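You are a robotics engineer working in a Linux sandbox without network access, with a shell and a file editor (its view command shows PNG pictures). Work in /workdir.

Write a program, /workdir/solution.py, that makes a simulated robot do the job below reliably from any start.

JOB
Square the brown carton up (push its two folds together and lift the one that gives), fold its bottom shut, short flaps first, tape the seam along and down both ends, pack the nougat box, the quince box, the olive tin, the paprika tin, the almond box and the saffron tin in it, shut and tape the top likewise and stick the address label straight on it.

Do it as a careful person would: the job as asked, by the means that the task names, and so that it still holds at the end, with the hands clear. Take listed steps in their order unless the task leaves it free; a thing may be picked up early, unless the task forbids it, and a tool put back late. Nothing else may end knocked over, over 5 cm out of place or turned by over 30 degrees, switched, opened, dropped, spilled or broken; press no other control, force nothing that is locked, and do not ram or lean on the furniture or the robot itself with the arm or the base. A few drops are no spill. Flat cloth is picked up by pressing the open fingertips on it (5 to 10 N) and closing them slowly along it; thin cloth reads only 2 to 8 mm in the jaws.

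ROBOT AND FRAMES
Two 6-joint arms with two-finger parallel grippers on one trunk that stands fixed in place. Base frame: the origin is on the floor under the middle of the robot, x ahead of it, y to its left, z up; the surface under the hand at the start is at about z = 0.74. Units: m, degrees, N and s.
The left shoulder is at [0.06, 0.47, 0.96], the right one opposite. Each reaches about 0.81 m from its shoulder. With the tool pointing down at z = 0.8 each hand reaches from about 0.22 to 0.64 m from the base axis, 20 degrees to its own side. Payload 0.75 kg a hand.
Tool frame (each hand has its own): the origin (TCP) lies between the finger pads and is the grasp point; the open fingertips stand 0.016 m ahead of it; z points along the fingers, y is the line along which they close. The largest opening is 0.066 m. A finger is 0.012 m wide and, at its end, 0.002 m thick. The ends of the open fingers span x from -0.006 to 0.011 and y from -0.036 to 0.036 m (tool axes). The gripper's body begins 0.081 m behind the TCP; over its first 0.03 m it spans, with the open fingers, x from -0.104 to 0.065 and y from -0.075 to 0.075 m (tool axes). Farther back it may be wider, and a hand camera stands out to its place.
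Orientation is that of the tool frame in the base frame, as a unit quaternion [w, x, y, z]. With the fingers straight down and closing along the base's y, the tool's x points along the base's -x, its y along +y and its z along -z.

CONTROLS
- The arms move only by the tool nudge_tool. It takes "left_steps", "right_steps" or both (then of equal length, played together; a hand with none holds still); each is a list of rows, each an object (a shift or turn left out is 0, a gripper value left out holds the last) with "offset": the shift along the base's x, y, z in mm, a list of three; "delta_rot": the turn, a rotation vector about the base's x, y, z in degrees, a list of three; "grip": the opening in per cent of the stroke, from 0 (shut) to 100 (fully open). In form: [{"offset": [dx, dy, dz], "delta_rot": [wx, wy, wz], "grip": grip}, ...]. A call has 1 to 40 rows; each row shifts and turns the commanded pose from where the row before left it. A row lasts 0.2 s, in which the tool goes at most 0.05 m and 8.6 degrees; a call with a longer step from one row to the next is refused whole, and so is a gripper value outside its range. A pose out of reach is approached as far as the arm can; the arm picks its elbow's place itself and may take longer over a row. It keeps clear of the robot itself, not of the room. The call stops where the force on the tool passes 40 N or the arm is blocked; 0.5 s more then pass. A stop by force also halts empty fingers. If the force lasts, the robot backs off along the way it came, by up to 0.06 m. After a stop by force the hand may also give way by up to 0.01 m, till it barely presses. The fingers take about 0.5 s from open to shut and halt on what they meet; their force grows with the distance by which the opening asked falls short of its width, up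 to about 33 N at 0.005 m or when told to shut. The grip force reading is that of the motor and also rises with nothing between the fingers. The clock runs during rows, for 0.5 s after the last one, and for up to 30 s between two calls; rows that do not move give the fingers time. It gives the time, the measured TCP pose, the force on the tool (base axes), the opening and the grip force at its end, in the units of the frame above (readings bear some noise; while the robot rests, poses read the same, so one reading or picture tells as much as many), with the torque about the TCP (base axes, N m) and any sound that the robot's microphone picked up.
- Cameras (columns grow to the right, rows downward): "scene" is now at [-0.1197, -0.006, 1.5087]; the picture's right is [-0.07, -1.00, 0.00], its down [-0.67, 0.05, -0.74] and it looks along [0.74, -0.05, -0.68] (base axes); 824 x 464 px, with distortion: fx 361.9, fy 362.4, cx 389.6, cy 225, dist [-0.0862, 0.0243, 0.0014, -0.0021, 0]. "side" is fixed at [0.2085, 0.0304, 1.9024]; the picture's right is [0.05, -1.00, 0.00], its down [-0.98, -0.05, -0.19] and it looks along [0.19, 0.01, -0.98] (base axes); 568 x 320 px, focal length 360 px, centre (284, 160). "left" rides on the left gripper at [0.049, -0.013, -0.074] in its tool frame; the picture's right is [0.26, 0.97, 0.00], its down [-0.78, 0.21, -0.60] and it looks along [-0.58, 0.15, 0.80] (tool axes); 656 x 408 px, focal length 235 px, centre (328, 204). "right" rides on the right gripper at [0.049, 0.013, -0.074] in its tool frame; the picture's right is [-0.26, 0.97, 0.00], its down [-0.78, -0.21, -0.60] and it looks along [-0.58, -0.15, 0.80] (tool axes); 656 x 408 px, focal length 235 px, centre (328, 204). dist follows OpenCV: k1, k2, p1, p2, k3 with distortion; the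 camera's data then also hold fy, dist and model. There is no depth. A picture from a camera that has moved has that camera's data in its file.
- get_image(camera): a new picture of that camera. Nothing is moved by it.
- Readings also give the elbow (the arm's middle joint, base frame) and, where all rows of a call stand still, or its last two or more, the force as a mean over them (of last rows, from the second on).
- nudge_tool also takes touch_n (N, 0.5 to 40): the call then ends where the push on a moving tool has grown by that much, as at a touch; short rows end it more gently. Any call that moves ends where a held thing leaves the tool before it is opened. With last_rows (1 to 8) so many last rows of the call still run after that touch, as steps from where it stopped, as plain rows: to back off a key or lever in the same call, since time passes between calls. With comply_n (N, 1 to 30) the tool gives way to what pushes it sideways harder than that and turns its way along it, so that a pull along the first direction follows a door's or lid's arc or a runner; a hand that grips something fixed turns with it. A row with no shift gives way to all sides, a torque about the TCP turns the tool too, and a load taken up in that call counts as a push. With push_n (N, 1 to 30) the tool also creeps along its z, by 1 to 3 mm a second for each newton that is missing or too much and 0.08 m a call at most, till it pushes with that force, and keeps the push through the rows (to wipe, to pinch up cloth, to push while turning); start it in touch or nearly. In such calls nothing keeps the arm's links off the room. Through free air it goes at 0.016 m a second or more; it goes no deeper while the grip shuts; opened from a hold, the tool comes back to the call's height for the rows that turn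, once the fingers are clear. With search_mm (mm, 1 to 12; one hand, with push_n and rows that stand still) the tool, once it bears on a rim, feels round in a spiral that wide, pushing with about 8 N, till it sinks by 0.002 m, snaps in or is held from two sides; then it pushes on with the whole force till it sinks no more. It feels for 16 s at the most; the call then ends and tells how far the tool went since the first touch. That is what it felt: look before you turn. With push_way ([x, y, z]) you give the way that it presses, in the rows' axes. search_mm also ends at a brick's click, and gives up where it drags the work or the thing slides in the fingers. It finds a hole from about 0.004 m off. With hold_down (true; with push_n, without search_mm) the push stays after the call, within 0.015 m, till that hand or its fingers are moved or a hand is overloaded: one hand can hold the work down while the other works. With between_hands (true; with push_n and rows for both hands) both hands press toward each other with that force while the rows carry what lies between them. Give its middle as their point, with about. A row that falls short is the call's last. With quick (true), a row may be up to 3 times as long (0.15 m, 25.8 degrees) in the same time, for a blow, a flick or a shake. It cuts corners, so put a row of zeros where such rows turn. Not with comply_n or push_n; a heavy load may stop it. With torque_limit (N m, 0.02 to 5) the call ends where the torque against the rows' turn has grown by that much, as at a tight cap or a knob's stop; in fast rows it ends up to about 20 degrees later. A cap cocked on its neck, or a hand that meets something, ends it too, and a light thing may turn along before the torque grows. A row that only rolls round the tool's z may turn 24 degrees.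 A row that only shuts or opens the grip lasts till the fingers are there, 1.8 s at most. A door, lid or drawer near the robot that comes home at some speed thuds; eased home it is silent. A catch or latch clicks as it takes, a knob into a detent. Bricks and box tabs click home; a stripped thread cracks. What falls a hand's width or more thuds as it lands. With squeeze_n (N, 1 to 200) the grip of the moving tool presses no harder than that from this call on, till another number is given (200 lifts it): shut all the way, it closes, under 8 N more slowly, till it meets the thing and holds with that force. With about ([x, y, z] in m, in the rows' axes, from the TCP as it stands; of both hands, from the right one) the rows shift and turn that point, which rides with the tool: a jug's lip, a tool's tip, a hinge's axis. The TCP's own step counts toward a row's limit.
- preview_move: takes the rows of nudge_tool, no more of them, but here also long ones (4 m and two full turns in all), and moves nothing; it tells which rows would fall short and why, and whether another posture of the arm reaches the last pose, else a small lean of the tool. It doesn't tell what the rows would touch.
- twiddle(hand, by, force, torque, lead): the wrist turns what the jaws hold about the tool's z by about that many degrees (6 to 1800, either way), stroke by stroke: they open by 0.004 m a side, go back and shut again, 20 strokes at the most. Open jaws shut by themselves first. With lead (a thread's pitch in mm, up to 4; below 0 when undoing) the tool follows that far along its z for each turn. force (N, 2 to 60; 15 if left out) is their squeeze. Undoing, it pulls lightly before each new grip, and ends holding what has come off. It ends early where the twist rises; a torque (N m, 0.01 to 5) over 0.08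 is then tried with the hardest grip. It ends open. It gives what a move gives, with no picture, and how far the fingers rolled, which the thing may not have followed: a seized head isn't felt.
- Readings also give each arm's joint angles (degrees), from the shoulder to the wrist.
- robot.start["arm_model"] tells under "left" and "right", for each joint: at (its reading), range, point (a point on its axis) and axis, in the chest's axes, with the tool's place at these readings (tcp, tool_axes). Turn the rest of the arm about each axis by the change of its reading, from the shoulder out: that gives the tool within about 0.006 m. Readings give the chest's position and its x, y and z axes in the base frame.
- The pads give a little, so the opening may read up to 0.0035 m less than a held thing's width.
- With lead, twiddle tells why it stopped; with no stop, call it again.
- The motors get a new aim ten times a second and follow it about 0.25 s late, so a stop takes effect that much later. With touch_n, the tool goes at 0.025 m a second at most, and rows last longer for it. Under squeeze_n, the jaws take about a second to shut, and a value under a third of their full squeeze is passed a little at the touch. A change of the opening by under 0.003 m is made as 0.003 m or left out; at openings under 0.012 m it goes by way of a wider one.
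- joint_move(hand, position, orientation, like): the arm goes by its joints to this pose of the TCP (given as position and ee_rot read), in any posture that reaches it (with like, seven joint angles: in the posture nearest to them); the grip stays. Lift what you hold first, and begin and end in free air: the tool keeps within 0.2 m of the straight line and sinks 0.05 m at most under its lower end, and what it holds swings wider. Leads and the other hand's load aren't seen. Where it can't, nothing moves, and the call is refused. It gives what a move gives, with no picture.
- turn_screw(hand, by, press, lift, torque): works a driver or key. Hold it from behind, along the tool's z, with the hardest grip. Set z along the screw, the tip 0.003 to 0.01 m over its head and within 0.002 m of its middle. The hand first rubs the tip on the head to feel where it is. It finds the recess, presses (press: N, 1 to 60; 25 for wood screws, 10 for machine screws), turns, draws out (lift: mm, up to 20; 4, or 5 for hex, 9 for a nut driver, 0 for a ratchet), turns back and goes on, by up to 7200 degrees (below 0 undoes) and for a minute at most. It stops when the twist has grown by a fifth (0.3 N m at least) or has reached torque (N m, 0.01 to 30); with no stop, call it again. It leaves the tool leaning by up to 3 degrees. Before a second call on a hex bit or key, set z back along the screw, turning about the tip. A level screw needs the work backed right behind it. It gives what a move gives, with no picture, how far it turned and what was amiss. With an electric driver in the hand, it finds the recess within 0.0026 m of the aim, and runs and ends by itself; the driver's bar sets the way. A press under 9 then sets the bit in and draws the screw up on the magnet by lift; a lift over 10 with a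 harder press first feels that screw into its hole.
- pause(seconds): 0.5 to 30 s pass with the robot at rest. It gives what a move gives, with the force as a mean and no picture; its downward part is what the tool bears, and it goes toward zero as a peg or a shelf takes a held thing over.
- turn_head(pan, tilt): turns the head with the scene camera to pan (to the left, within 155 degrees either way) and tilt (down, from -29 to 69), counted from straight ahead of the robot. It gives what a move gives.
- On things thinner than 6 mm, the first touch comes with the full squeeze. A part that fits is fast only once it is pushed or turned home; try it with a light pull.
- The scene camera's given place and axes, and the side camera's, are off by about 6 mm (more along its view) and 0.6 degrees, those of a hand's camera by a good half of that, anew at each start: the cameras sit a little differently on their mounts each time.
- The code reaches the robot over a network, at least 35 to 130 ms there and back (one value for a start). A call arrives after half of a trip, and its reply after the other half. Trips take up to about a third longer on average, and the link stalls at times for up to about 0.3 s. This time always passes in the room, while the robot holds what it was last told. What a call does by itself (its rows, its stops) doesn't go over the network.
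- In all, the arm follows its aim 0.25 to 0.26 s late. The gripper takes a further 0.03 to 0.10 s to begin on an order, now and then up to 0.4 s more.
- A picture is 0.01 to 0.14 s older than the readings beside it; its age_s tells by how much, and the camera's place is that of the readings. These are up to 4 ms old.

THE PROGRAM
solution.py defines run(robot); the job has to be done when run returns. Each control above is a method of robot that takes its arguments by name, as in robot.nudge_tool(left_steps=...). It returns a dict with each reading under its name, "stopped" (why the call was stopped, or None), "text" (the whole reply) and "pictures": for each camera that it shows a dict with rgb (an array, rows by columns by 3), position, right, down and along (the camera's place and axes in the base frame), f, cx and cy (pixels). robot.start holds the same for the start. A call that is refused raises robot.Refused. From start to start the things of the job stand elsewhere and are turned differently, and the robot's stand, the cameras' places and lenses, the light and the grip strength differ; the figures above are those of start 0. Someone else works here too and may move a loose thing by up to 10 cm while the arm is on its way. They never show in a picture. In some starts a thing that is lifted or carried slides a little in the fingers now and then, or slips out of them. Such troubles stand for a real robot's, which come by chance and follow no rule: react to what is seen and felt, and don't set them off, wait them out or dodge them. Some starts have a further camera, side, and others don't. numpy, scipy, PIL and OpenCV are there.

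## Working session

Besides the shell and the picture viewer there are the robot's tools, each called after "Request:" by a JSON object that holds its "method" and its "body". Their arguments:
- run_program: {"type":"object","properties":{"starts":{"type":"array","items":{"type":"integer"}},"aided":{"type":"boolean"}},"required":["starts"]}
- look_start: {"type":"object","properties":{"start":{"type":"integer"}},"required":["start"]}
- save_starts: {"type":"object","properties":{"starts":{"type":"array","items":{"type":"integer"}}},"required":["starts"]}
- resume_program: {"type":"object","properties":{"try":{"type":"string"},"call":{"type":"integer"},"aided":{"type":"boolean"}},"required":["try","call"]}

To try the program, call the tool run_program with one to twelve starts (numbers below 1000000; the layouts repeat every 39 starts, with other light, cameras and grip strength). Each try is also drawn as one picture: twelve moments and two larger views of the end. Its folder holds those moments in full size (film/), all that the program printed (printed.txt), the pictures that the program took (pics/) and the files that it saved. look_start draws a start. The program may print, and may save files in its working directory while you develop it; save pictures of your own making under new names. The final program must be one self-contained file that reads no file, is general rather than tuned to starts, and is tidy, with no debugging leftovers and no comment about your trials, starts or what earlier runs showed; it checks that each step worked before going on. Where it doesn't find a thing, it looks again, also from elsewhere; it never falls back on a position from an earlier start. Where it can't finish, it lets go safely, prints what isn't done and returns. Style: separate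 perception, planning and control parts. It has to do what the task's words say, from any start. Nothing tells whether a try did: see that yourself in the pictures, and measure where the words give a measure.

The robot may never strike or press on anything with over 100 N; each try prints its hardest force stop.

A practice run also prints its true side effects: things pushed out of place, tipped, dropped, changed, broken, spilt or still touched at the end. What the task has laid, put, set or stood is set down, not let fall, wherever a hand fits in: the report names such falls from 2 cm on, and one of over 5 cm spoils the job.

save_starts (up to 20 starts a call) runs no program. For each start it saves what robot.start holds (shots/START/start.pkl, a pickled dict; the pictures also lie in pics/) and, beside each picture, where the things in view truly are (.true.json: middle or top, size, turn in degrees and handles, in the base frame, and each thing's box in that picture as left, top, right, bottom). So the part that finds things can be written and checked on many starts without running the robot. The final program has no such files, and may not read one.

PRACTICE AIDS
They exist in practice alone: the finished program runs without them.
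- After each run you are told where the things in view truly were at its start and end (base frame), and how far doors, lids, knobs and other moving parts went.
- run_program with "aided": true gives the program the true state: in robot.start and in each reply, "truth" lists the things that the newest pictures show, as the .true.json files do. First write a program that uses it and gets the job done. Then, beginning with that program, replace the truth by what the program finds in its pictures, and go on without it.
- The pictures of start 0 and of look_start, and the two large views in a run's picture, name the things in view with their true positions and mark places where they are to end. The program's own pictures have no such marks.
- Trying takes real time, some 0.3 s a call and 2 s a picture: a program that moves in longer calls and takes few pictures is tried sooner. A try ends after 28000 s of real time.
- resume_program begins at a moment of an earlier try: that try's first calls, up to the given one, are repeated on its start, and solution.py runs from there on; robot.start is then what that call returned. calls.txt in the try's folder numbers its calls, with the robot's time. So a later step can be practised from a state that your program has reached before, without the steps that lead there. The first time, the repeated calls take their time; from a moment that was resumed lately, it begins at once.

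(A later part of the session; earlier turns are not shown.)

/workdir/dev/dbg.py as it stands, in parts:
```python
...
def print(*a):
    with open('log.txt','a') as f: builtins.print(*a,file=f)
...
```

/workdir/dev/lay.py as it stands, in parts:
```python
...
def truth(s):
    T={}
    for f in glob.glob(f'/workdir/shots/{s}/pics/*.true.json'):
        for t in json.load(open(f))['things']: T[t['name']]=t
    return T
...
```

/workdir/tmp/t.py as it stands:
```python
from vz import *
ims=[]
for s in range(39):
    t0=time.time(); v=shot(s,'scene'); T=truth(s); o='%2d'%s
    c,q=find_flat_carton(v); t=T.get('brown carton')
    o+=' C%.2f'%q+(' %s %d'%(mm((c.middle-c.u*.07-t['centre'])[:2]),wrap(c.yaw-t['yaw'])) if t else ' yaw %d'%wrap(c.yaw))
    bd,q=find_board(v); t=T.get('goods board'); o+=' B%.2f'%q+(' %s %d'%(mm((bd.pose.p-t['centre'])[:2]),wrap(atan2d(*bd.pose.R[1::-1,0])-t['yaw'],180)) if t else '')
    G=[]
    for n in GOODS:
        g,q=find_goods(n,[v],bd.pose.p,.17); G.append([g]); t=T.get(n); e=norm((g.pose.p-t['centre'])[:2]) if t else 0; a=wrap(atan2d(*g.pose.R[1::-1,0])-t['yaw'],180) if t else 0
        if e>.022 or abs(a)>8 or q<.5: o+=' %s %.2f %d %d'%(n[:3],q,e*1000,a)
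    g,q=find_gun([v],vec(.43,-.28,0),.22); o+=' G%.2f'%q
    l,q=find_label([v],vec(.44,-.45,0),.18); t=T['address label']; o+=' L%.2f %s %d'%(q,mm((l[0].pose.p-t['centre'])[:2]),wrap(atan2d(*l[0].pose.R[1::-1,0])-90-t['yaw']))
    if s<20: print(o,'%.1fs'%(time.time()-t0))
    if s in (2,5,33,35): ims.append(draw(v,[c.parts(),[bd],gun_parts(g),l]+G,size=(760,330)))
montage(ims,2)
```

```bash
cd /workdir && cat src/d_ctrl.py dev/dbg.py dev/lay.py dev/mk.sh dev/mock.py
```

```text
# ======================================================================================
# Control: soft arms with friction, aimed so that they come to rest where wanted
# ======================================================================================

FRICTION_BAND = vec(0.27, 0.28, 0.33, 0.17, 0.17, 0.39)
COMPLIANCE = vec(0.8, 0.26, 0.27, 1.0, 0.45, 3.0)  # degrees per N m
ROWS_PER_CALL = 40
WRIST_BEND = 12
NO_PUSH = np.zeros(6)


def wrench(force, lever=(0, 0, 0)):
    """A force that the tool exerts at this offset from the TCP, with its torque."""
    return np.r_[force, cross(lever, force)]


class Arm:
    """What is known of one arm: its readings, their zero errors, and what it was last told."""

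    def __init__(self, hand, reply):
        self.hand = hand
        self.zero = np.zeros(6)
        self.read(reply)
        self.resync()

    def read(self, reply):
        h = self.hand
        w, x, y, z = reply[h + "_ee_rot"]
        told = Pose(reply[h + "_position"], Rotation.from_quat([x, y, z, w]).as_matrix())
        coarse = np.delete(np.array(reply[h + "_joint angles"], float), 2)
        fine = inverse(h, told, coarse)
        self.q = fine if fine is not None and np.abs(fine - coarse).max() < 0.15 else coarse
        self.force = np.array(reply[h + "_ft_force"], float)
        self.torque = np.array(reply[h + "_ft_torque"], float)
        self.opening = reply[h + "_gripper_width"]

    def resync(self):
        """Takes the arm's present place for the one that is wanted."""
        self.wanted = self.q.copy()
        self.way = np.zeros(6)
        self.aim = self.q - self.sag(self.q)
        self.push, self.extra = NO_PUSH, np.zeros(6)
        self.doubt = 1.0

    @property
    def pose(self):
        return forward(self.hand, self.q + self.zero)

    @property
    def goal(self):
        return forward(self.hand, self.wanted + self.zero)

    @property
    def shortfall(self):
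        return self.goal.p - self.pose.p

    @property
    def blocked(self):
        """Whether the tool feels more than friction explains."""
        return norm(self.force + self.push[:3]) > 11

    def sag(self, q):
        """How far the arm's weight bends each joint."""
        tool, elbow, wrist, axes = arm_chain(self.hand, q)
        middle = wrist + 0.1 * tool.R[:, 2]
        shoulder = SHOULDER[self.hand]

        def lever(joint, origin, point):
            return cross(axes[joint], point - origin)[2]

        return -vec(0, 1.9 * lever(1, shoulder, elbow) + 1.7 * lever(1, shoulder, middle),
                    2.0 * lever(2, elbow, middle), 5.3 * lever(3, wrist, middle), 3.0 * lever(4, wrist, middle), 0)

    def give(self, q, push):
        """How far each joint yields while the tool exerts this force and torque."""
        tool, elbow, wrist, axes = arm_chain(self.hand, q)
        origins = (SHOULDER[self.hand], SHOULDER[self.hand], elbow, wrist, wrist, wrist)
        return COMPLIANCE * [axis @ (cross(tool.p - o, push[:3]) + push[3:]) for axis, o in zip(axes, origins)]

    def joints_along(self, poses):
        path, q = [], self.wanted + self.zero
        for pose in poses:
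            q = inverse(self.hand, pose, q)
            if joint_margin(q) < -2:
                raise Failure(f"the {self.hand} arm does not reach {pose.p.round(3)}")
            path.append(q - self.zero)
        return path

    def row_to(self, q):
        """The row that brings the joints to q, ahead of them by their friction, sag and load."""
        sag = self.sag(q)
        self.way = np.clip(self.way + (q - self.wanted) / 0.1, -1, 1)
        aim = q - sag + self.way * (FRICTION_BAND + 0.45 * np.abs(sag)) + self.give(q, self.push) + self.extra
        aim = np.clip(aim, JOINT_RANGE[:, 0] - 1, JOINT_RANGE[:, 1] + 1)
        old, new = forward(self.hand, self.aim), forward(self.hand, aim)
        self.wanted, self.aim = q, aim
        return {"offset": ((new.p - old.p) * 1000).tolist(), "delta_rot": to_rotvec(new.R @ old.R.T).tolist()}

    def learn(self, gain):
        """In free air, what is left between wanted and read tells where the aim truly is."""
        if self.blocked:
            return
        self.aim = self.aim + max(gain, self.doubt) * np.clip(self.q - self.wanted, -3, 3)
        self.doubt *= 0.5


class Body:
    """Moves both arms through true poses."""

    def __init__(self, robot):
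        self.robot = robot
        self.arms = {h: Arm(h, robot.start) for h in HANDS}
        self.left, self.right = self.arms["left"], self.arms["right"]
        self.reply = robot.start

    def take(self, reply):
        self.reply = reply
        for arm in self.arms.values():
            arm.read(reply)
        return reply

    def send(self, rows, **options):
        """Plays rows; False if a force or an obstacle stopped them."""
        count = len(next(iter(rows.values())))
        for first in range(0, count, ROWS_PER_CALL):
            steps = {h + "_steps": r[first:first + ROWS_PER_CALL] for h, r in rows.items()}
            reply = self.take(self.robot.nudge_tool(**steps, **options))
            if reply["stopped"]:
                break
        return self.followed(reply, rows)

    def move(self, paths, push=None, step=0.032, turn=6.0, **options):
        """paths: for each hand a pose or a list of poses, passed in step with the other hand's.

        push: for each hand what the tool is to exert there (likewise one or a list); else it stays.
        """
        def listed(item):
            return item if isinstance(item, list) else [item]

        stops = {h: listed(p) for h, p in paths.items()}
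        pushes = {h: [np.r_[f, 0, 0, 0][:6] for f in listed((push or {}).get(h, self.arms[h].push))] for h in paths}
        last = {h: (self.arms[h].goal, self.arms[h].push) for h in paths}
        poses, loads = {h: [] for h in paths}, {h: [] for h in paths}
        for i in range(max(map(len, [*stops.values(), *pushes.values()]))):
            ahead = {h: (stops[h][min(i, len(stops[h]) - 1)], pushes[h][min(i, len(pushes[h]) - 1)]) for h in paths}
            gaps = np.array([(*last[h][0].gap(ahead[h][0]), norm(ahead[h][1] - last[h][1])) for h in paths])
            count = max(1, int(np.ceil((gaps / (step, turn, 4.0)).max() - 1e-6)))
            for h, part in itertools.product(paths, np.arange(1, count + 1) / count):
                poses[h].append(last[h][0].towards(ahead[h][0], part))
                loads[h].append(last[h][1] + (ahead[h][1] - last[h][1]) * part)
            last = ahead
        return self.play({h: self.arms[h].joints_along(poses[h]) for h in paths}, loads, **options)

    def play(self, joints, loads=None, grip=None, free=True, rest=0, **options):
        """free: the move ends in free air, so that what contact added to the aim is dropped."""
        rows = {h: [] for h in joints}
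        for h, path in joints.items():
            arm = self.arms[h]
            for i, q in enumerate(path):
                arm.push = loads[h][i] if loads else arm.push
                arm.extra = arm.extra * (1 - free / min(3 - min(i, 2), len(path) - i))
                rows[h].append(arm.row_to(q))
            rows[h] += [{} for _ in range(rest)]
        rows = within_limits(rows)
        for h, opening in (grip or {}).items():
            rows[h][0]["grip"] = float(np.clip(opening / 0.066 * 100, 0, 100))
        done = self.send(rows, **options)
        if done and free:
            for h in joints:
                self.arms[h].learn(0.35)
        return done

    def insist(self, *hands, gain=1.0, limit=2.0):
        """Against something springy: leads the aim further by what the joints still lack."""
        for h in hands:
            arm = self.arms[h]
            arm.extra = arm.extra + gain * np.clip(arm.wanted - arm.q, -limit, limit)
        return self.play({h: [self.arms[h].wanted] for h in hands}, free=False)

    def travel(self, targets, **options):
        """Goes by the joints to these true joint angles."""
        ends = {h: q - self.arms[h].zero for h, q in targets.items()}
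        for h, end in ends.items():
            start = self.arms[h].wanted
            if start[4] * end[4] < 0:
                middle = start + (end - start) * np.clip(start[4] / (start[4] - end[4]), 0.3, 0.7)
                middle[4] = np.sign(start[4]) * WRIST_BEND
                if not (self.play({h: joint_path(h, start, middle)}) and self.bend_over(h)):
                    return False
        paths = {h: joint_path(h, self.arms[h].wanted, end) for h, end in ends.items()}
        count = max(map(len, paths.values()))
        return self.play({h: path + path[-1:] * (count - len(path)) for h, path in paths.items()}, **options)

    def bend_over(self, hand):
        """Bends the wrist through straight to its other side, which rows cannot be trusted to do."""
        arm = self.arms[hand]
        arm.row_to(arm.wanted * vec(1, 1, 1, 1, -1, 1))
        aim = forward(hand, arm.aim)
        try:
            reply = self.robot.joint_move(hand=hand, position=aim.p.tolist(), like=np.insert(arm.aim, 2, 0).tolist(),
                                          orientation=np.roll(Rotation.from_matrix(aim.R).as_quat(), 1).tolist())
        except self.robot.Refused:
            arm.resync()
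            return False
        return self.followed(self.take(reply), [hand])

    def followed(self, reply, hands):
        """Whether the arms did as told; if not, they go on from where they are."""
        astray = any(abs(self.arms[h].q[3] - self.arms[h].wanted[3]) > 60 for h in hands)
        if not (astray or reply["stopped"] or any("out of reach" in key for key in reply)):
            return True
        for h in hands:
            self.arms[h].resync()
        return False

    def settle(self, *hands, tolerance=0.0012, tries=3):
        """Takes out what friction has left of the last move."""
        for _ in range(tries):
            rows = {}
            for h in hands:
                arm = self.arms[h]
                if norm(arm.shortfall) > tolerance and not arm.blocked:
                    miss = arm.wanted - arm.q
                    arm.way = np.where(np.abs(miss) > 0.08, np.sign(miss), arm.way)
                    rows[h] = [arm.row_to(arm.wanted)]
            if not rows or not self.send(within_limits(rows)):
                return
            for h in rows:
                self.arms[h].learn(0.7)

    def grip(self, hand, opening, **options):
        self.send({hand: [{"grip": float(np.clip(opening / 0.066 * 100, 0, 100))}]}, **options)
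        return self.arms[hand].opening


def within_limits(rows):
    """Splits rows that are longer than the robot allows."""
    out = {h: [] for h in rows}
    for together in zip(*rows.values()):
        size = max(max(norm(r.get("offset", 0)) / 49, norm(r.get("delta_rot", 0)) / 8.4) for r in together)
        parts = max(1, int(np.ceil(size)))
        for h, row in zip(rows, together):
            out[h] += [{key: [x / parts for x in value] for key, value in row.items()} for _ in range(parts)]
    return out


import builtins, pickle, time
np.set_printoptions(precision=1, suppress=True, linewidth=200)
def print(*a):
    with open('log.txt','a') as f: builtins.print(*a,file=f)
ZERO17={'left':vec(0.5,-0.12,0.23,-0.62,-0.96,1.46),'right':vec(-1.44,-0.19,-0.09,2.77,0.99,-0.55)}
def mm(v): return (np.asarray(v)*1000).round().astype(int).tolist()
class Dev(Body):
    def __init__(s,robot,zero=ZERO17):
        if "left_position" not in robot.start: robot.start=robot.pause(seconds=.5)
        super().__init__(robot); s.T={}; s.up(robot.start)
        for h in HANDS: s.arms[h].zero=zero[h].copy()
        s.saved={}; s.mem={}
        import glob
        if robot.start["time_s"]>0:
            for f in sorted(glob.glob('/workdir/runs/*/state.pkl'))[::-1]:
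                hit=[v for t,v in pickle.load(open(f,'rb')).items() if all(np.abs(v[0][h]['q']-s.arms[h].q).max()<1 for h in HANDS) and -2<robot.start["time_s"]-t<40]
                if hit:
                    for h in HANDS: s.arms[h].__dict__.update(hit[-1][0][h])
                    s.mem=hit[-1][1]; break
            else: print('no saved state')
    def keep(s,ret=None):
        import copy
        s.saved[s.reply['time_s']]=copy.deepcopy(({h:a.__dict__ for h,a in s.arms.items()},s.mem)); pickle.dump(s.saved,open('state.pkl','wb')); return ret
    def play(s,*a,**k): return s.keep(super().play(*a,**k))
    def settle(s,*a,**k): return s.keep(super().settle(*a,**k))
    def grip(s,*a,**k): return s.keep(super().grip(*a,**k))
    def up(s,r):
        for t in r.get('truth') or []: s.T[t['name']]=t
        return r
    def pic(s,*cams): return [s.up(s.robot.get_image(camera=c))['pictures'][c] for c in cams]
    def go(s,left=None,right=None,say=False,**kw):
        P={h:p for h,p in (('left',left),('right',right)) if p is not None}; ok=s.move(P,**kw)
        if say or not ok: s.say(*P)
        return ok
    def say(s,*hs):
        print('t%d'%s.reply['time_s'],*[f"{h[0]}:{mm(s.arms[h].pose.p)} sh{mm(s.arms[h].shortfall)} F{s.arms[h].force.round().astype(int).tolist()} w{s.arms[h].opening*1000:.1f}" for h in hs],(s.reply['stopped'] or '')[:90],*[k[:25] for k in s.reply if 'reach' in k],s.reply.get('sound') or '')
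    def state(s,*cams):
        s.T={}; s.pic(*(cams or ('side',))); c=s.T.get('brown carton')
        print('   C',c and (mm(c['centre']),c['yaw'],c['tilt']),' '.join(sorted(''.join(w[0] for w in n[13:].split())+':%d'%t['now'] for n,t in s.T.items() if 'now' in t and (t['now'] or 'wall' in n))))
def cf(b):
    c=b.T['brown carton']; C=np.array(c['centre']); C[2]=0.74; u=heading(c['yaw']); return C,u,cross(Z,u)
KP=[]
def kplog(b,*hs):
    for h in hs:
        a=b.arms[h]; KP.append((h,a.q.copy(),a.aim.copy(),a.wanted.copy(),a.force.copy(),a.torque.copy()))
    pickle.dump(KP,open('kp.pkl','wb'))
CAMR={h:np.array([[.26*s,.97,0],[-.78,.21*s,-.6],[-.58,.15*s,.8]]).T for h,s in (('left',1),('right',-1))}
def look_at(b,h,target,eye):
    """tool pose with the camera at eye, target in the upper middle of the picture; best roll for the joints"""
    best=None; d=unit(target-eye); s=1 if h=='left' else -1; q0=b.arms[h].q
    a=unit(CAMR[h]@vec(0,-0.35,1))
    for roll in range(0,360,15):
        R=frame(d,x=heading(roll)+Z*0.01)@frame(a,x=X).T; P=Pose(eye-R@vec(.049,-.013*s,-.074),R); q=inverse(h,P)
        if joint_margin(q)>3 and q[4]>15 and (P@vec(0,0,.016))[2]>0.80 and (P@vec(-.104,0,-.09))[2]>0.84:
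            c=abs(q[3])+0.5*abs(q[5])
            if best is None or c<best[0]: best=(c,P)
def jgo(b,h,P,fl=False,**k):
    q=inverse(h,P); ok=b.travel({h:flip(q) if fl else q},**k)
    if not ok: print('!! jgo',b.arms[h].q,q,[k for k in b.reply if 'reach' in k],b.reply['stopped'])
    return ok
SHOTS=[]
def shot(b,h):
    p=b.pic(h)[0]; SHOTS.append((h,b.arms[h].q.copy(),p)); pickle.dump(SHOTS,open('shots.pkl','wb')); return p
def gunpose(p,phi,t=-X):
    n=-t*cosd(phi)-Z*sind(phi); up=-t*sind(phi)+Z*cosd(phi); return Pose(p,np.c_[n,up,cross(n,up)])
def gsay(b,GR,*cams):
    b.T.pop('green tape gun',None); b.pic(*(cams or ('scene',))); g=b.T.get('green tape gun'); G=b.right.pose@GR.inverse()
    print('   gun',g and (mm(g['centre']),g['yaw'],g['tilt'],[mm(x) for x in g.get('handles',[])],mm(g['foot_top_z'])),'expect',mm(G@vec(-.14,.052,0)),mm(G@vec(-.233,.0355,0)),'M',(b.right.torque*100).round(),[k for k in b.T if 'tape' in k and 'gun' not in k])
def home(b):
    low={h:b.arms[h].goal+Z*0.1 for h in HANDS if b.arms[h].pose.p[2]<0.9}
    if low: b.move(low)
    b.go(Pose([.33,.35,1.0],DOWN),Pose([.33,-.3,1.0],DOWN))
def both(h,P):
    q=inverse(h,P)
    return None if q is None else [c.round().astype(int).tolist() for c in (q,wrap(q*vec(1,1,1,1,-1,1)+vec(0,0,0,180,0,180)))]
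def panels(th,fl):
    """centres of the carton's parts in the frame of the front wall (origin under its middle)"""
    e=vec(cosd(th),0,sind(th)); n=vec(-sind(th),0,cosd(th)); A=vec(-.105,0,.0035); B=vec(.105,0,.0035)
    W={'front':((A+B)/2-Z*.002,Z,.049),'back':((A+B)/2+e*.14+Z*.002,-Z,.049),'left':(A+e*.07+n*.002,-n,.045),'right':(B+e*.07-n*.002,n,.045)}; o={}
    for k,(c,inw,h) in W.items():
        o['brown carton' if k=='front' else f'brown carton {k} wall']=c
        for s,nm in ((-1,'bottom'),(1,'top')):
            nm=f'brown carton {k} {nm} flap'; a=fl.get(nm,0); o[nm]=c+s*Y*h+.035*(s*Y*cosd(a)+inw*sind(a))
    return o
def truth_carton(b,K0=None):
    b.T={}; b.pic('side','scene'); T=b.T; fl={n:t['now'] for n,t in T.items() if 'flap' in n}
    ths=[t['now'] if 'back' not in n else 180-t['now'] for n,t in T.items() if n.endswith('wall')]; P=panels(ths[0] if ths else 90,fl)
    ns=[n for n in P if n in T]; A=np.array([P[n] for n in ns]); Bq=np.array([T[n]['centre'] for n in ns])
    if len(ns)<3: print('!! few',ns); return K0,ths[0] if ths else 90,fl
    R=Rotation.align_vectors(Bq-Bq.mean(0),A-A.mean(0))[0].as_matrix(); K=Pose(Bq.mean(0)-R@A.mean(0),R); th=ths[0] if ths else 90
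    print('   K mid',mm(K@(vec(0,0,.0035)+.07*vec(cosd(th),0,sind(th)))),'u',round(atan2d(R[1,0],R[0,0])),'v',R[:,1].round(2).tolist(),'th',th,' '.join(''.join(w[0] for w in n[13:-5].split())+':%d'%a for n,a in sorted(fl.items()) if abs(a)>.9),'err',mm(np.abs(K@A-Bq).max()),len(ns))
    return K,th,fl
import os, sys; MOCK='mock' in sys.argv[0] or any('mock.py' in a for a in sys.orig_argv)
import json,glob
def truth(s):
    T={}
    for f in glob.glob(f'/workdir/shots/{s}/pics/*.true.json'):
        for t in json.load(open(f))['things']: T[t['name']]=t
    return T
if __name__=='__main__':
  for s in range(39):
    T=truth(s); o='%2d'%s
    for n in ('brown carton','goods board','green tape gun','label feeder','address label','carton leaflet'):
        t=T.get(n); o+=' |%d %d %d'%(t['centre'][0]*100+.5,round(t['centre'][1]*100),t['yaw']) if t else ' |-'
    print(o)
  for s in (0,2,5): print({n:t['size'] for n,t in truth(s).items() if n in('goods board','green tape gun','label feeder','carton leaflet','nougat box','brown carton')})
  print(set(n for s in range(39) for n in truth(s) if 'brown' not in n))
#!/bin/bash
cd /workdir; cat src/*.py dev/dbg.py "$@" > solution.py; python3 -m py_compile solution.py
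"""kinematic dry run of solution.py: mock.py START"""
import sys,os,json,pickle,glob,runpy,numpy as np
from scipy.spatial.transform import Rotation as Rot
S=runpy.run_path('/workdir/solution.py'); s=sys.argv[1] if len(sys.argv)>1 else '17'
st=pickle.load(open(f'/workdir/shots/{s}/start.pkl','rb')); T={}
for f in glob.glob(f'/workdir/shots/{s}/pics/*.true.json'):
    for t in json.load(open(f))['things']: T[t['name']]=t
if len(sys.argv)>2:
    x,y,yaw,up=eval(sys.argv[2]); Rm=S['rot_z'](yaw)@S['rot_x'](90*up); K=S['Pose'](np.array([x,y,.859 if up<0 else .7925])-Rm@np.array([0,0,.0735]),Rm)
    for n in [n for n in T if n.startswith('brown')]: del T[n]
    for n,c in S['panels'](90,{}).items(): T[n]={'name':n,'centre':K@c,'yaw':yaw,'tilt':0,**({} if n=='brown carton' else {'now':0 if 'flap' in n else 90})}
T.setdefault('green tape gun',{'name':'green tape gun','centre':[0.424,-0.265,0.769],'yaw':0.0,'tilt':0,'foot_top_z':[0,0]})
st['truth']=list(T.values())
class Refused(Exception): pass
class R:
    Refused=Refused
    def __init__(s):
        s.start=st; s.t=0; s.w={h:.066 for h in S['HANDS']}; s.n=0; s.warn={}
        s.q={h:np.delete(st[h+'_joint angles'],2) for h in S['HANDS']}; s.P={h:S['forward'](h,s.q[h]) for h in S['HANDS']}
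        if len(sys.argv)>3:
            A=pickle.load(open(glob.glob(f'/workdir/runs/{sys.argv[3]}*/state.pkl')[0],'rb')); A=A[max(t for t in A if len(sys.argv)<5 or t<=float(sys.argv[4]))][0]
            s.q={h:A[h]['q'] for h in A}; s.P={h:S['forward'](h,s.q[h]) for h in S['HANDS']}; s.n=0; st.update(s.reply())
    def reply(s):
        r={'stopped':None,'text':'','time_s':s.t,'truth':st['truth'],'head pan, tilt':st['head pan, tilt']}; s.n+=1
        for h,q in s.q.items():
            P=S['forward'](h,q); r|={h+'_position':P.p,h+'_ee_rot':np.roll(Rot.from_matrix(P.R).as_quat(),1),h+'_joint angles':np.insert(q,2,0),h+'_ft_force':[0,0,0],h+'_ft_torque':[0,0,0],h+'_gripper_width':s.w[h],h+'_grip_force':0,h+'_mean force':[0,0,0]}
        return r
    def nudge_tool(s,left_steps=None,right_steps=None,**k):
        if left_steps and right_steps: assert len(left_steps)==len(right_steps)
        for h,rows in (('left',left_steps),('right',right_steps)):
            for r in rows or []:
                d=np.array(r.get('offset',[0,0,0]))/1000; w=np.array(r.get('delta_rot',[0,0,0.])); assert np.linalg.norm(d)<=.05 and np.linalg.norm(w)<=8.6 and len(rows)<=40
                s.P[h]=S['Pose'](s.P[h].p+d,S['from_rotvec'](w)@s.P[h].R); q=S['inverse'](h,s.P[h],s.q[h])
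                if q is not None: s.q[h]=q
                if S['platform_clearance'](s.P[h])<-.003 or (s.P[h]@S['HAND_HULL'][:-2])[:,2].min()<.745: s.warn.setdefault((s.n,h),s.P[h].p.round(2).tolist())
                if 'grip' in r: s.w[h]=r['grip']*.00066
        s.t+=.5+.2*len(left_steps or right_steps); return s.reply()
    def joint_move(s,hand,position,orientation,like):
        s.q[hand]=np.delete(like,2); s.P[hand]=S['forward'](hand,s.q[hand]); s.t+=3; return s.reply()
    def pause(s,seconds): s.t+=seconds; return s.reply()
    def turn_head(s,pan,tilt): return s.reply()
    def get_image(s,camera): return {'pictures':{camera:st['pictures'][camera]},'truth':st['truth'],'stopped':None}
os.makedirs('/tmp/mock',exist_ok=True); os.chdir('/tmp/mock'); open('log.txt','w').close(); r=R(); S['run'](r); print('mock ok',r.n,'calls',round(r.t),'s','hull',r.warn, [l.strip()[:150] for l in open('log.txt') if l.startswith(('none','!!'))])
```

```bash
cd /workdir && export PYTHONPATH=dev:$PYTHONPATH && python3 tmp/t.py
```

```text
 0 C0.98 [5, -12] 0 B0.48 [6, -12] 0 oli 0.78 12 9 alm 0.52 30 -79 saf 0.60 12 10 G0.70 L0.14 [-59, 141] 30 0.6s
 1 C1.00 [3, 1] 0 B0.24 [7, 5] 0 oli 0.38 8 5 alm 0.33 13 12 saf 0.67 10 12 G0.67 L0.12 [-1, 12] -33 0.6s
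 2 C0.95 [0, -7] 0 B0.56 [0, -5] 0 nou 0.42 6 -1 pap 0.90 5 10 saf 0.45 5 -46 G0.91 L0.27 [-2, -7] 47 0.5s
 3 C0.56 [-2, 2] -1 B0.57 [4, -2] 0 oli 0.39 5 8 pap 0.77 4 10 alm 0.42 7 14 saf 0.74 3 14 G0.60 L0.16 [-4, 17] 23 0.6s
 4 C0.92 [7, 6] 0 B0.57 [6, 9] 0 G0.50 L0.33 [3, 16] -31 0.6s
 5 C0.98 [-13, -9] 0 B0.62 pap 0.96 21 -9 saf 0.60 23 -10 G0.82 L0.48 [45, 110] 30 0.6s
 6 C1.00 yaw -123 B0.44 [3, 1] 0 oli 0.40 5 9 alm 0.50 4 9 saf 0.74 3 14 G0.73 L0.28 [-3, 6] 45 0.6s
 7 C0.96 [11, -4] 0 B0.52 [12, -2] 0 oli 0.47 24 19 pap 0.77 14 22 alm 0.39 19 30 saf 0.40 15 -29 G0.61 L0.22 [-32, 136] -16 0.6s
 8 C1.00 [-11, -1] 0 B0.53 [-8, -2] 0 oli 0.46 7 16 pap 0.81 12 16 alm 0.50 8 24 saf 0.25 14 -59 G0.67 L0.07 [-79, 155] -34 0.5s
 9 C1.00 [3, 6] 0 B0.45 [4, 8] 0 oli 0.76 11 9 pap 0.65 10 14 alm 0.60 9 13 saf 0.00 15 12 G0.79 L0.32 [56, 156] 48 0.6s
10 C0.93 yaw -94 B0.55 [-4, 1] 0 nou 0.10 193 -10 pap 0.95 6 9 saf 0.65 6 12 G0.82 L0.16 [-7, 12] -50 0.6s
11 C0.99 [8, -5] 0 B0.55 [7, -4] 0 oli 0.55 12 16 pap 0.50 10 42 alm 0.50 11 36 saf 0.45 9 -29 G0.71 L0.38 [-20, 3] -7 0.5s
12 C0.96 [-5, 2] 0 B0.59 qui 0.95 6 9 oli 0.73 3 18 pap 0.81 8 25 alm 0.65 3 24 saf 0.35 5 -70 G0.77 L0.38 [-20, 25] -39 0.6s
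13 C0.98 [-8, 4] 0 B0.56 [-7, 3] 0 oli 0.58 6 12 pap 0.73 8 16 alm 0.52 3 25 saf 0.76 10 18 G0.73 L0.44 [-1, 128] 116 0.6s
14 C0.99 [-9, 4] 0 B0.58 [-8, 4] -1 oli 0.29 7 -24 pap 0.68 8 -16 alm 0.23 7 -31 saf 0.48 8 -30 G0.10 L-0.40 [-44, -155] 106 0.6s
15 C0.98 [6, 3] 0 B0.51 [6, 5] 0 qui 0.55 10 -16 oli 0.62 9 -10 pap 0.75 7 -15 alm 0.50 13 -24 saf 0.45 9 -23 G0.36 L0.02 [33, -175] -72 0.6s
16 C1.00 [7, -3] 0 B0.64 pap 0.73 8 12 alm 0.85 11 -11 saf 0.30 10 31 G0.46 L0.25 [31, 96] 118 0.6s
17 C0.84 [-8, -2] 0 B0.19 [3, -2] 0 qui 0.32 18 54 pap 0.60 9 -29 alm 0.50 7 -16 saf 0.00 141 41 G0.76 L0.38 [-23, 123] 33 0.6s
18 C0.91 [-2, -2] 0 B0.60 pap 0.90 9 13 alm 0.64 8 18 saf 0.45 9 -43 G0.75 L0.59 [-30, 11] 0 0.6s
19 C1.00 [10, 1] 0 B0.62 [15, 1] 0 G0.35 L0.05 [-19, -65] 9 0.6s
```

View /workdir/tmp/a.png

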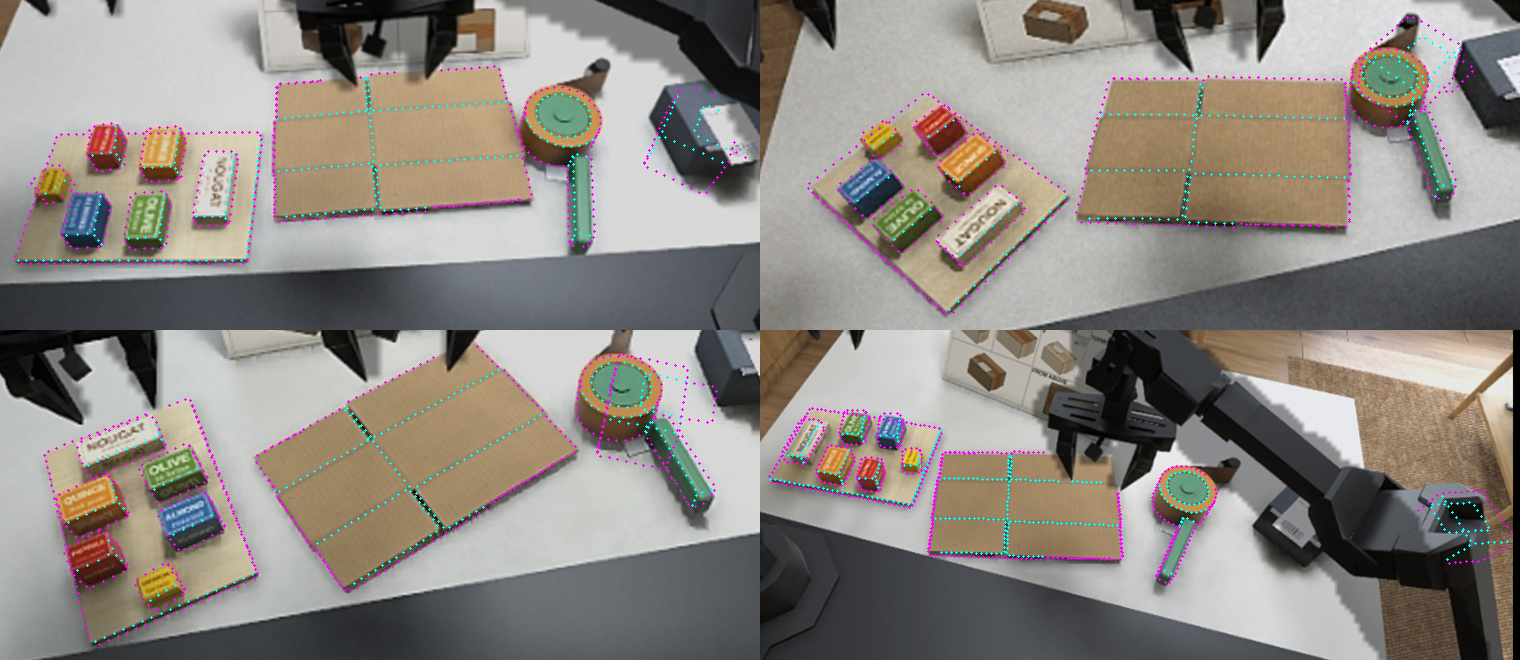

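```bash
cd /workdir && cat dev/calfit.py; ls runs/017_start17 runs/017_start17/pics | head -20; python3 - <<'E'
import json
from lay import truth
E
PYTHONPATH=dev:$PYTHONPATH python3 - <<'E'
from lay import truth
T=truth(2)
for n in ('green tape gun','label feeder','address label','carton leaflet','goods board'): print(T.get(n))
print([n for n in T if 'brown' not in n])
E
```

```text
import sys,glob; sys.path.insert(0,'/workdir/dev')
from kin import *
from vis0 import *
import pickle
from scipy.optimize import least_squares
np.set_printoptions(precision=2,suppress=True,linewidth=200)
def vr(w): return Rot.from_rotvec(np.radians(w)).as_matrix()
def rv(R): return np.degrees(Rot.from_matrix(R).as_rotvec())
def q2R(q): return Rot.from_quat(np.roll(q,-1)).as_matrix()
def flat(c,yaw):
    A=Rz(yaw); c=np.array([c[0],c[1],0.74]); out=[]
    for u0,u1,z0,z1,v in ((-.105,.105,.0015,.0015,.1185),(.105,.245,.002,.0075,.1145),(-.105,.035,.0055,.0105,.1145),(.035,.245,.0105,.0105,.1185)):
        B=A@Ry(-np.degrees((z1-z0)/(u1-u0))); m=c+A@[(u0+u1)/2,0,(z0+z1)/2]
        out+=[(m,B,np.array([(u1-u0)/2,.048,.0015])),(m,B,np.array([(u1-u0)/2-.0025,v,.0015]))]
    return out
def levers(h,q):
    def hs(q):
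        p,R,e,w=fk(h,q); return np.array([e[2],w[2],(w+R[:,2]*0.1)[2]])
    return np.array([(hs(q+np.eye(6)[j]*0.01)-hs(q))/np.radians(0.01) for j in range(6)])
if __name__=='__main__':
  for run in sys.argv[1:]:
    DD=pickle.load(open(f'/workdir/runs/{run}/cal.pkl','rb'))
    c=[t for d in DD for t in d['truth'] if t['name']=='brown carton'][0]; BX=flat(c['centre'],c['yaw'])
    for h in ('left','right'):
        D=[d for d in DD if d['h']==h]; fs=sorted(glob.glob(f'/workdir/runs/{run}/pics/*_{h}.png'))[1:]
        for d,f in zip(D,fs):
            c=d['cam']; d['R']=q2R(d['rot']); d['p']=np.array(d['p']); d['q6']=ik(h,d['p'],d['R'])
            d['Rc']=d['R'].T@np.c_[c['right'],c['down'],c['along']]; d['pc']=d['R'].T@(np.array(c['position'])-d['p']); d['L']=levers(h,d['q6']); d['e']=d['q6']-ik(h,*d['cmd'])
            im=cv2.imread(f); d['im']=im; im=im.astype(np.float32)+8
            d['s']=np.clip((im[...,2]-im[...,0])/np.maximum(im.mean(2),60)/0.45,-0.1,1); d['v']=(im.max(2)>85).astype(np.float32)
        def true(x,d,model):
            q=d['q6']+x[6:12]*(model>0)
            if model>1: q=q-x[12:18]*d['L'][:,2]*5
            if model>2: q=q+x[18:24]*np.tanh(d['e']*10)
            return fk(h,q)[:2]
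        def cam(x,d,model):
            p,R=true(x,d,model); return R@vr(x[:3])@d['Rc'],p+R@(d['pc']+x[3:6]/1000),d['cam']['f']
        def fit(x,model,fs):
            def res(x):
                o=[((project(d['P'],*cam(x,d,model))-d['uv'])*d['n']).sum(1) for d in D]
                return np.r_[np.concatenate(o),x[:3]/(0.4 if model else 10)*2,x[3:6]/(3 if model else 30)*2,x[6:]/3]
            r=least_squares(res,x,loss='cauchy',f_scale=fs,max_nfev=12); return r.x,np.median(np.abs(r.fun))*1.48,len(r.fun)
        x=np.zeros(24)
        for W in (40,25,12,6,4):
            for d in D:
                C=cam(x,d,3); P,T,N=outline(BX,C[1],0.008); uv=project(P,*C); n=project(P+N*1e-4,*C)-uv; t=project(P+T*1e-4,*C)-uv; t=t[:,::-1]*[1,-1]; t/=np.linalg.norm(t,axis=1)[:,None]+1e-9; n=t*np.sign((t*n).sum(1))[:,None]
                m,s=find_edges(d['s'],d['v'],uv,n,W); k=(s>0.5)&((P-C[1])@C[0][:,2]>0.03); d['P'],d['uv'],d['n']=P[k],m[k],n[k]
            x,e,n=fit(x,3,max(W/6,0.7))
        print(run,h,n)
        for model in (0,1,2,3):
            y,e,n=fit(x*(np.arange(24)<6*model+6),model,0.7); print('  m',model,'rms %.2f'%e,'cam',y[:6],*([y[6*k:6*k+6] for k in range(1,model+1)]))
        E=np.array([np.r_[(true(y,d,3)[0]-d['p'])*1000,rv(true(y,d,3)[1]@d['R'].T)] for d in D]); print('     err mean',E.mean(0),'sd',E.std(0))
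        pickle.dump((y,[{k:v for k,v in d.items() if k not in('im','s','v')} for d in D]),open(f'/workdir/tmp/cal_{run}_{h}.pkl','wb'))
        ims=[]
        for d in D[:6]:
            C=cam(y,d,3); im=d['im'].copy()
            for u in project(outline(BX,C[1],0.008)[0],*C): cv2.circle(im,tuple(np.clip(u,-999,999).round().astype(int).tolist()),1,(0,0,255),-1)
            ims.append(im)
        cv2.imwrite(f'/workdir/tmp/ov_{h}.png',np.vstack([np.hstack(ims[:2]),np.hstack(ims[2:4])]))
runs/017_start17:
cal.pkl
calls.txt
film
film.png
pics
printed.txt
solution.py

runs/017_start17/pics:
000_left.json
000_left.png
000_right.json
000_right.png
000_scene.json
000_scene.png
000_side.json
000_side.png
005_left.json
005_left.png
None
None
{'name': 'address label', 'centre': [0.346, -0.504, 0.815], 'size': [0.06, 0.09, 0.0], 'yaw': -83.0, 'tilt': 0, 'foot_top_z': [0.814, 0.816]}
None
{'name': 'goods board', 'centre': [0.341, 0.291, 0.745], 'size': [0.2, 0.3, 0.01], 'yaw': 178.0, 'tilt': 0, 'foot_top_z': [0.74, 0.75], 'box': [224, 0, 466, 155]}
['nougat box', 'quince box', 'olive tin', 'paprika tin', 'almond box', 'saffron tin', 'address label', 'goods board']Traceback (most recent call last):
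  File "<stdin>", line 2, in <module>
ModuleNotFoundError: No module named 'lay'
```

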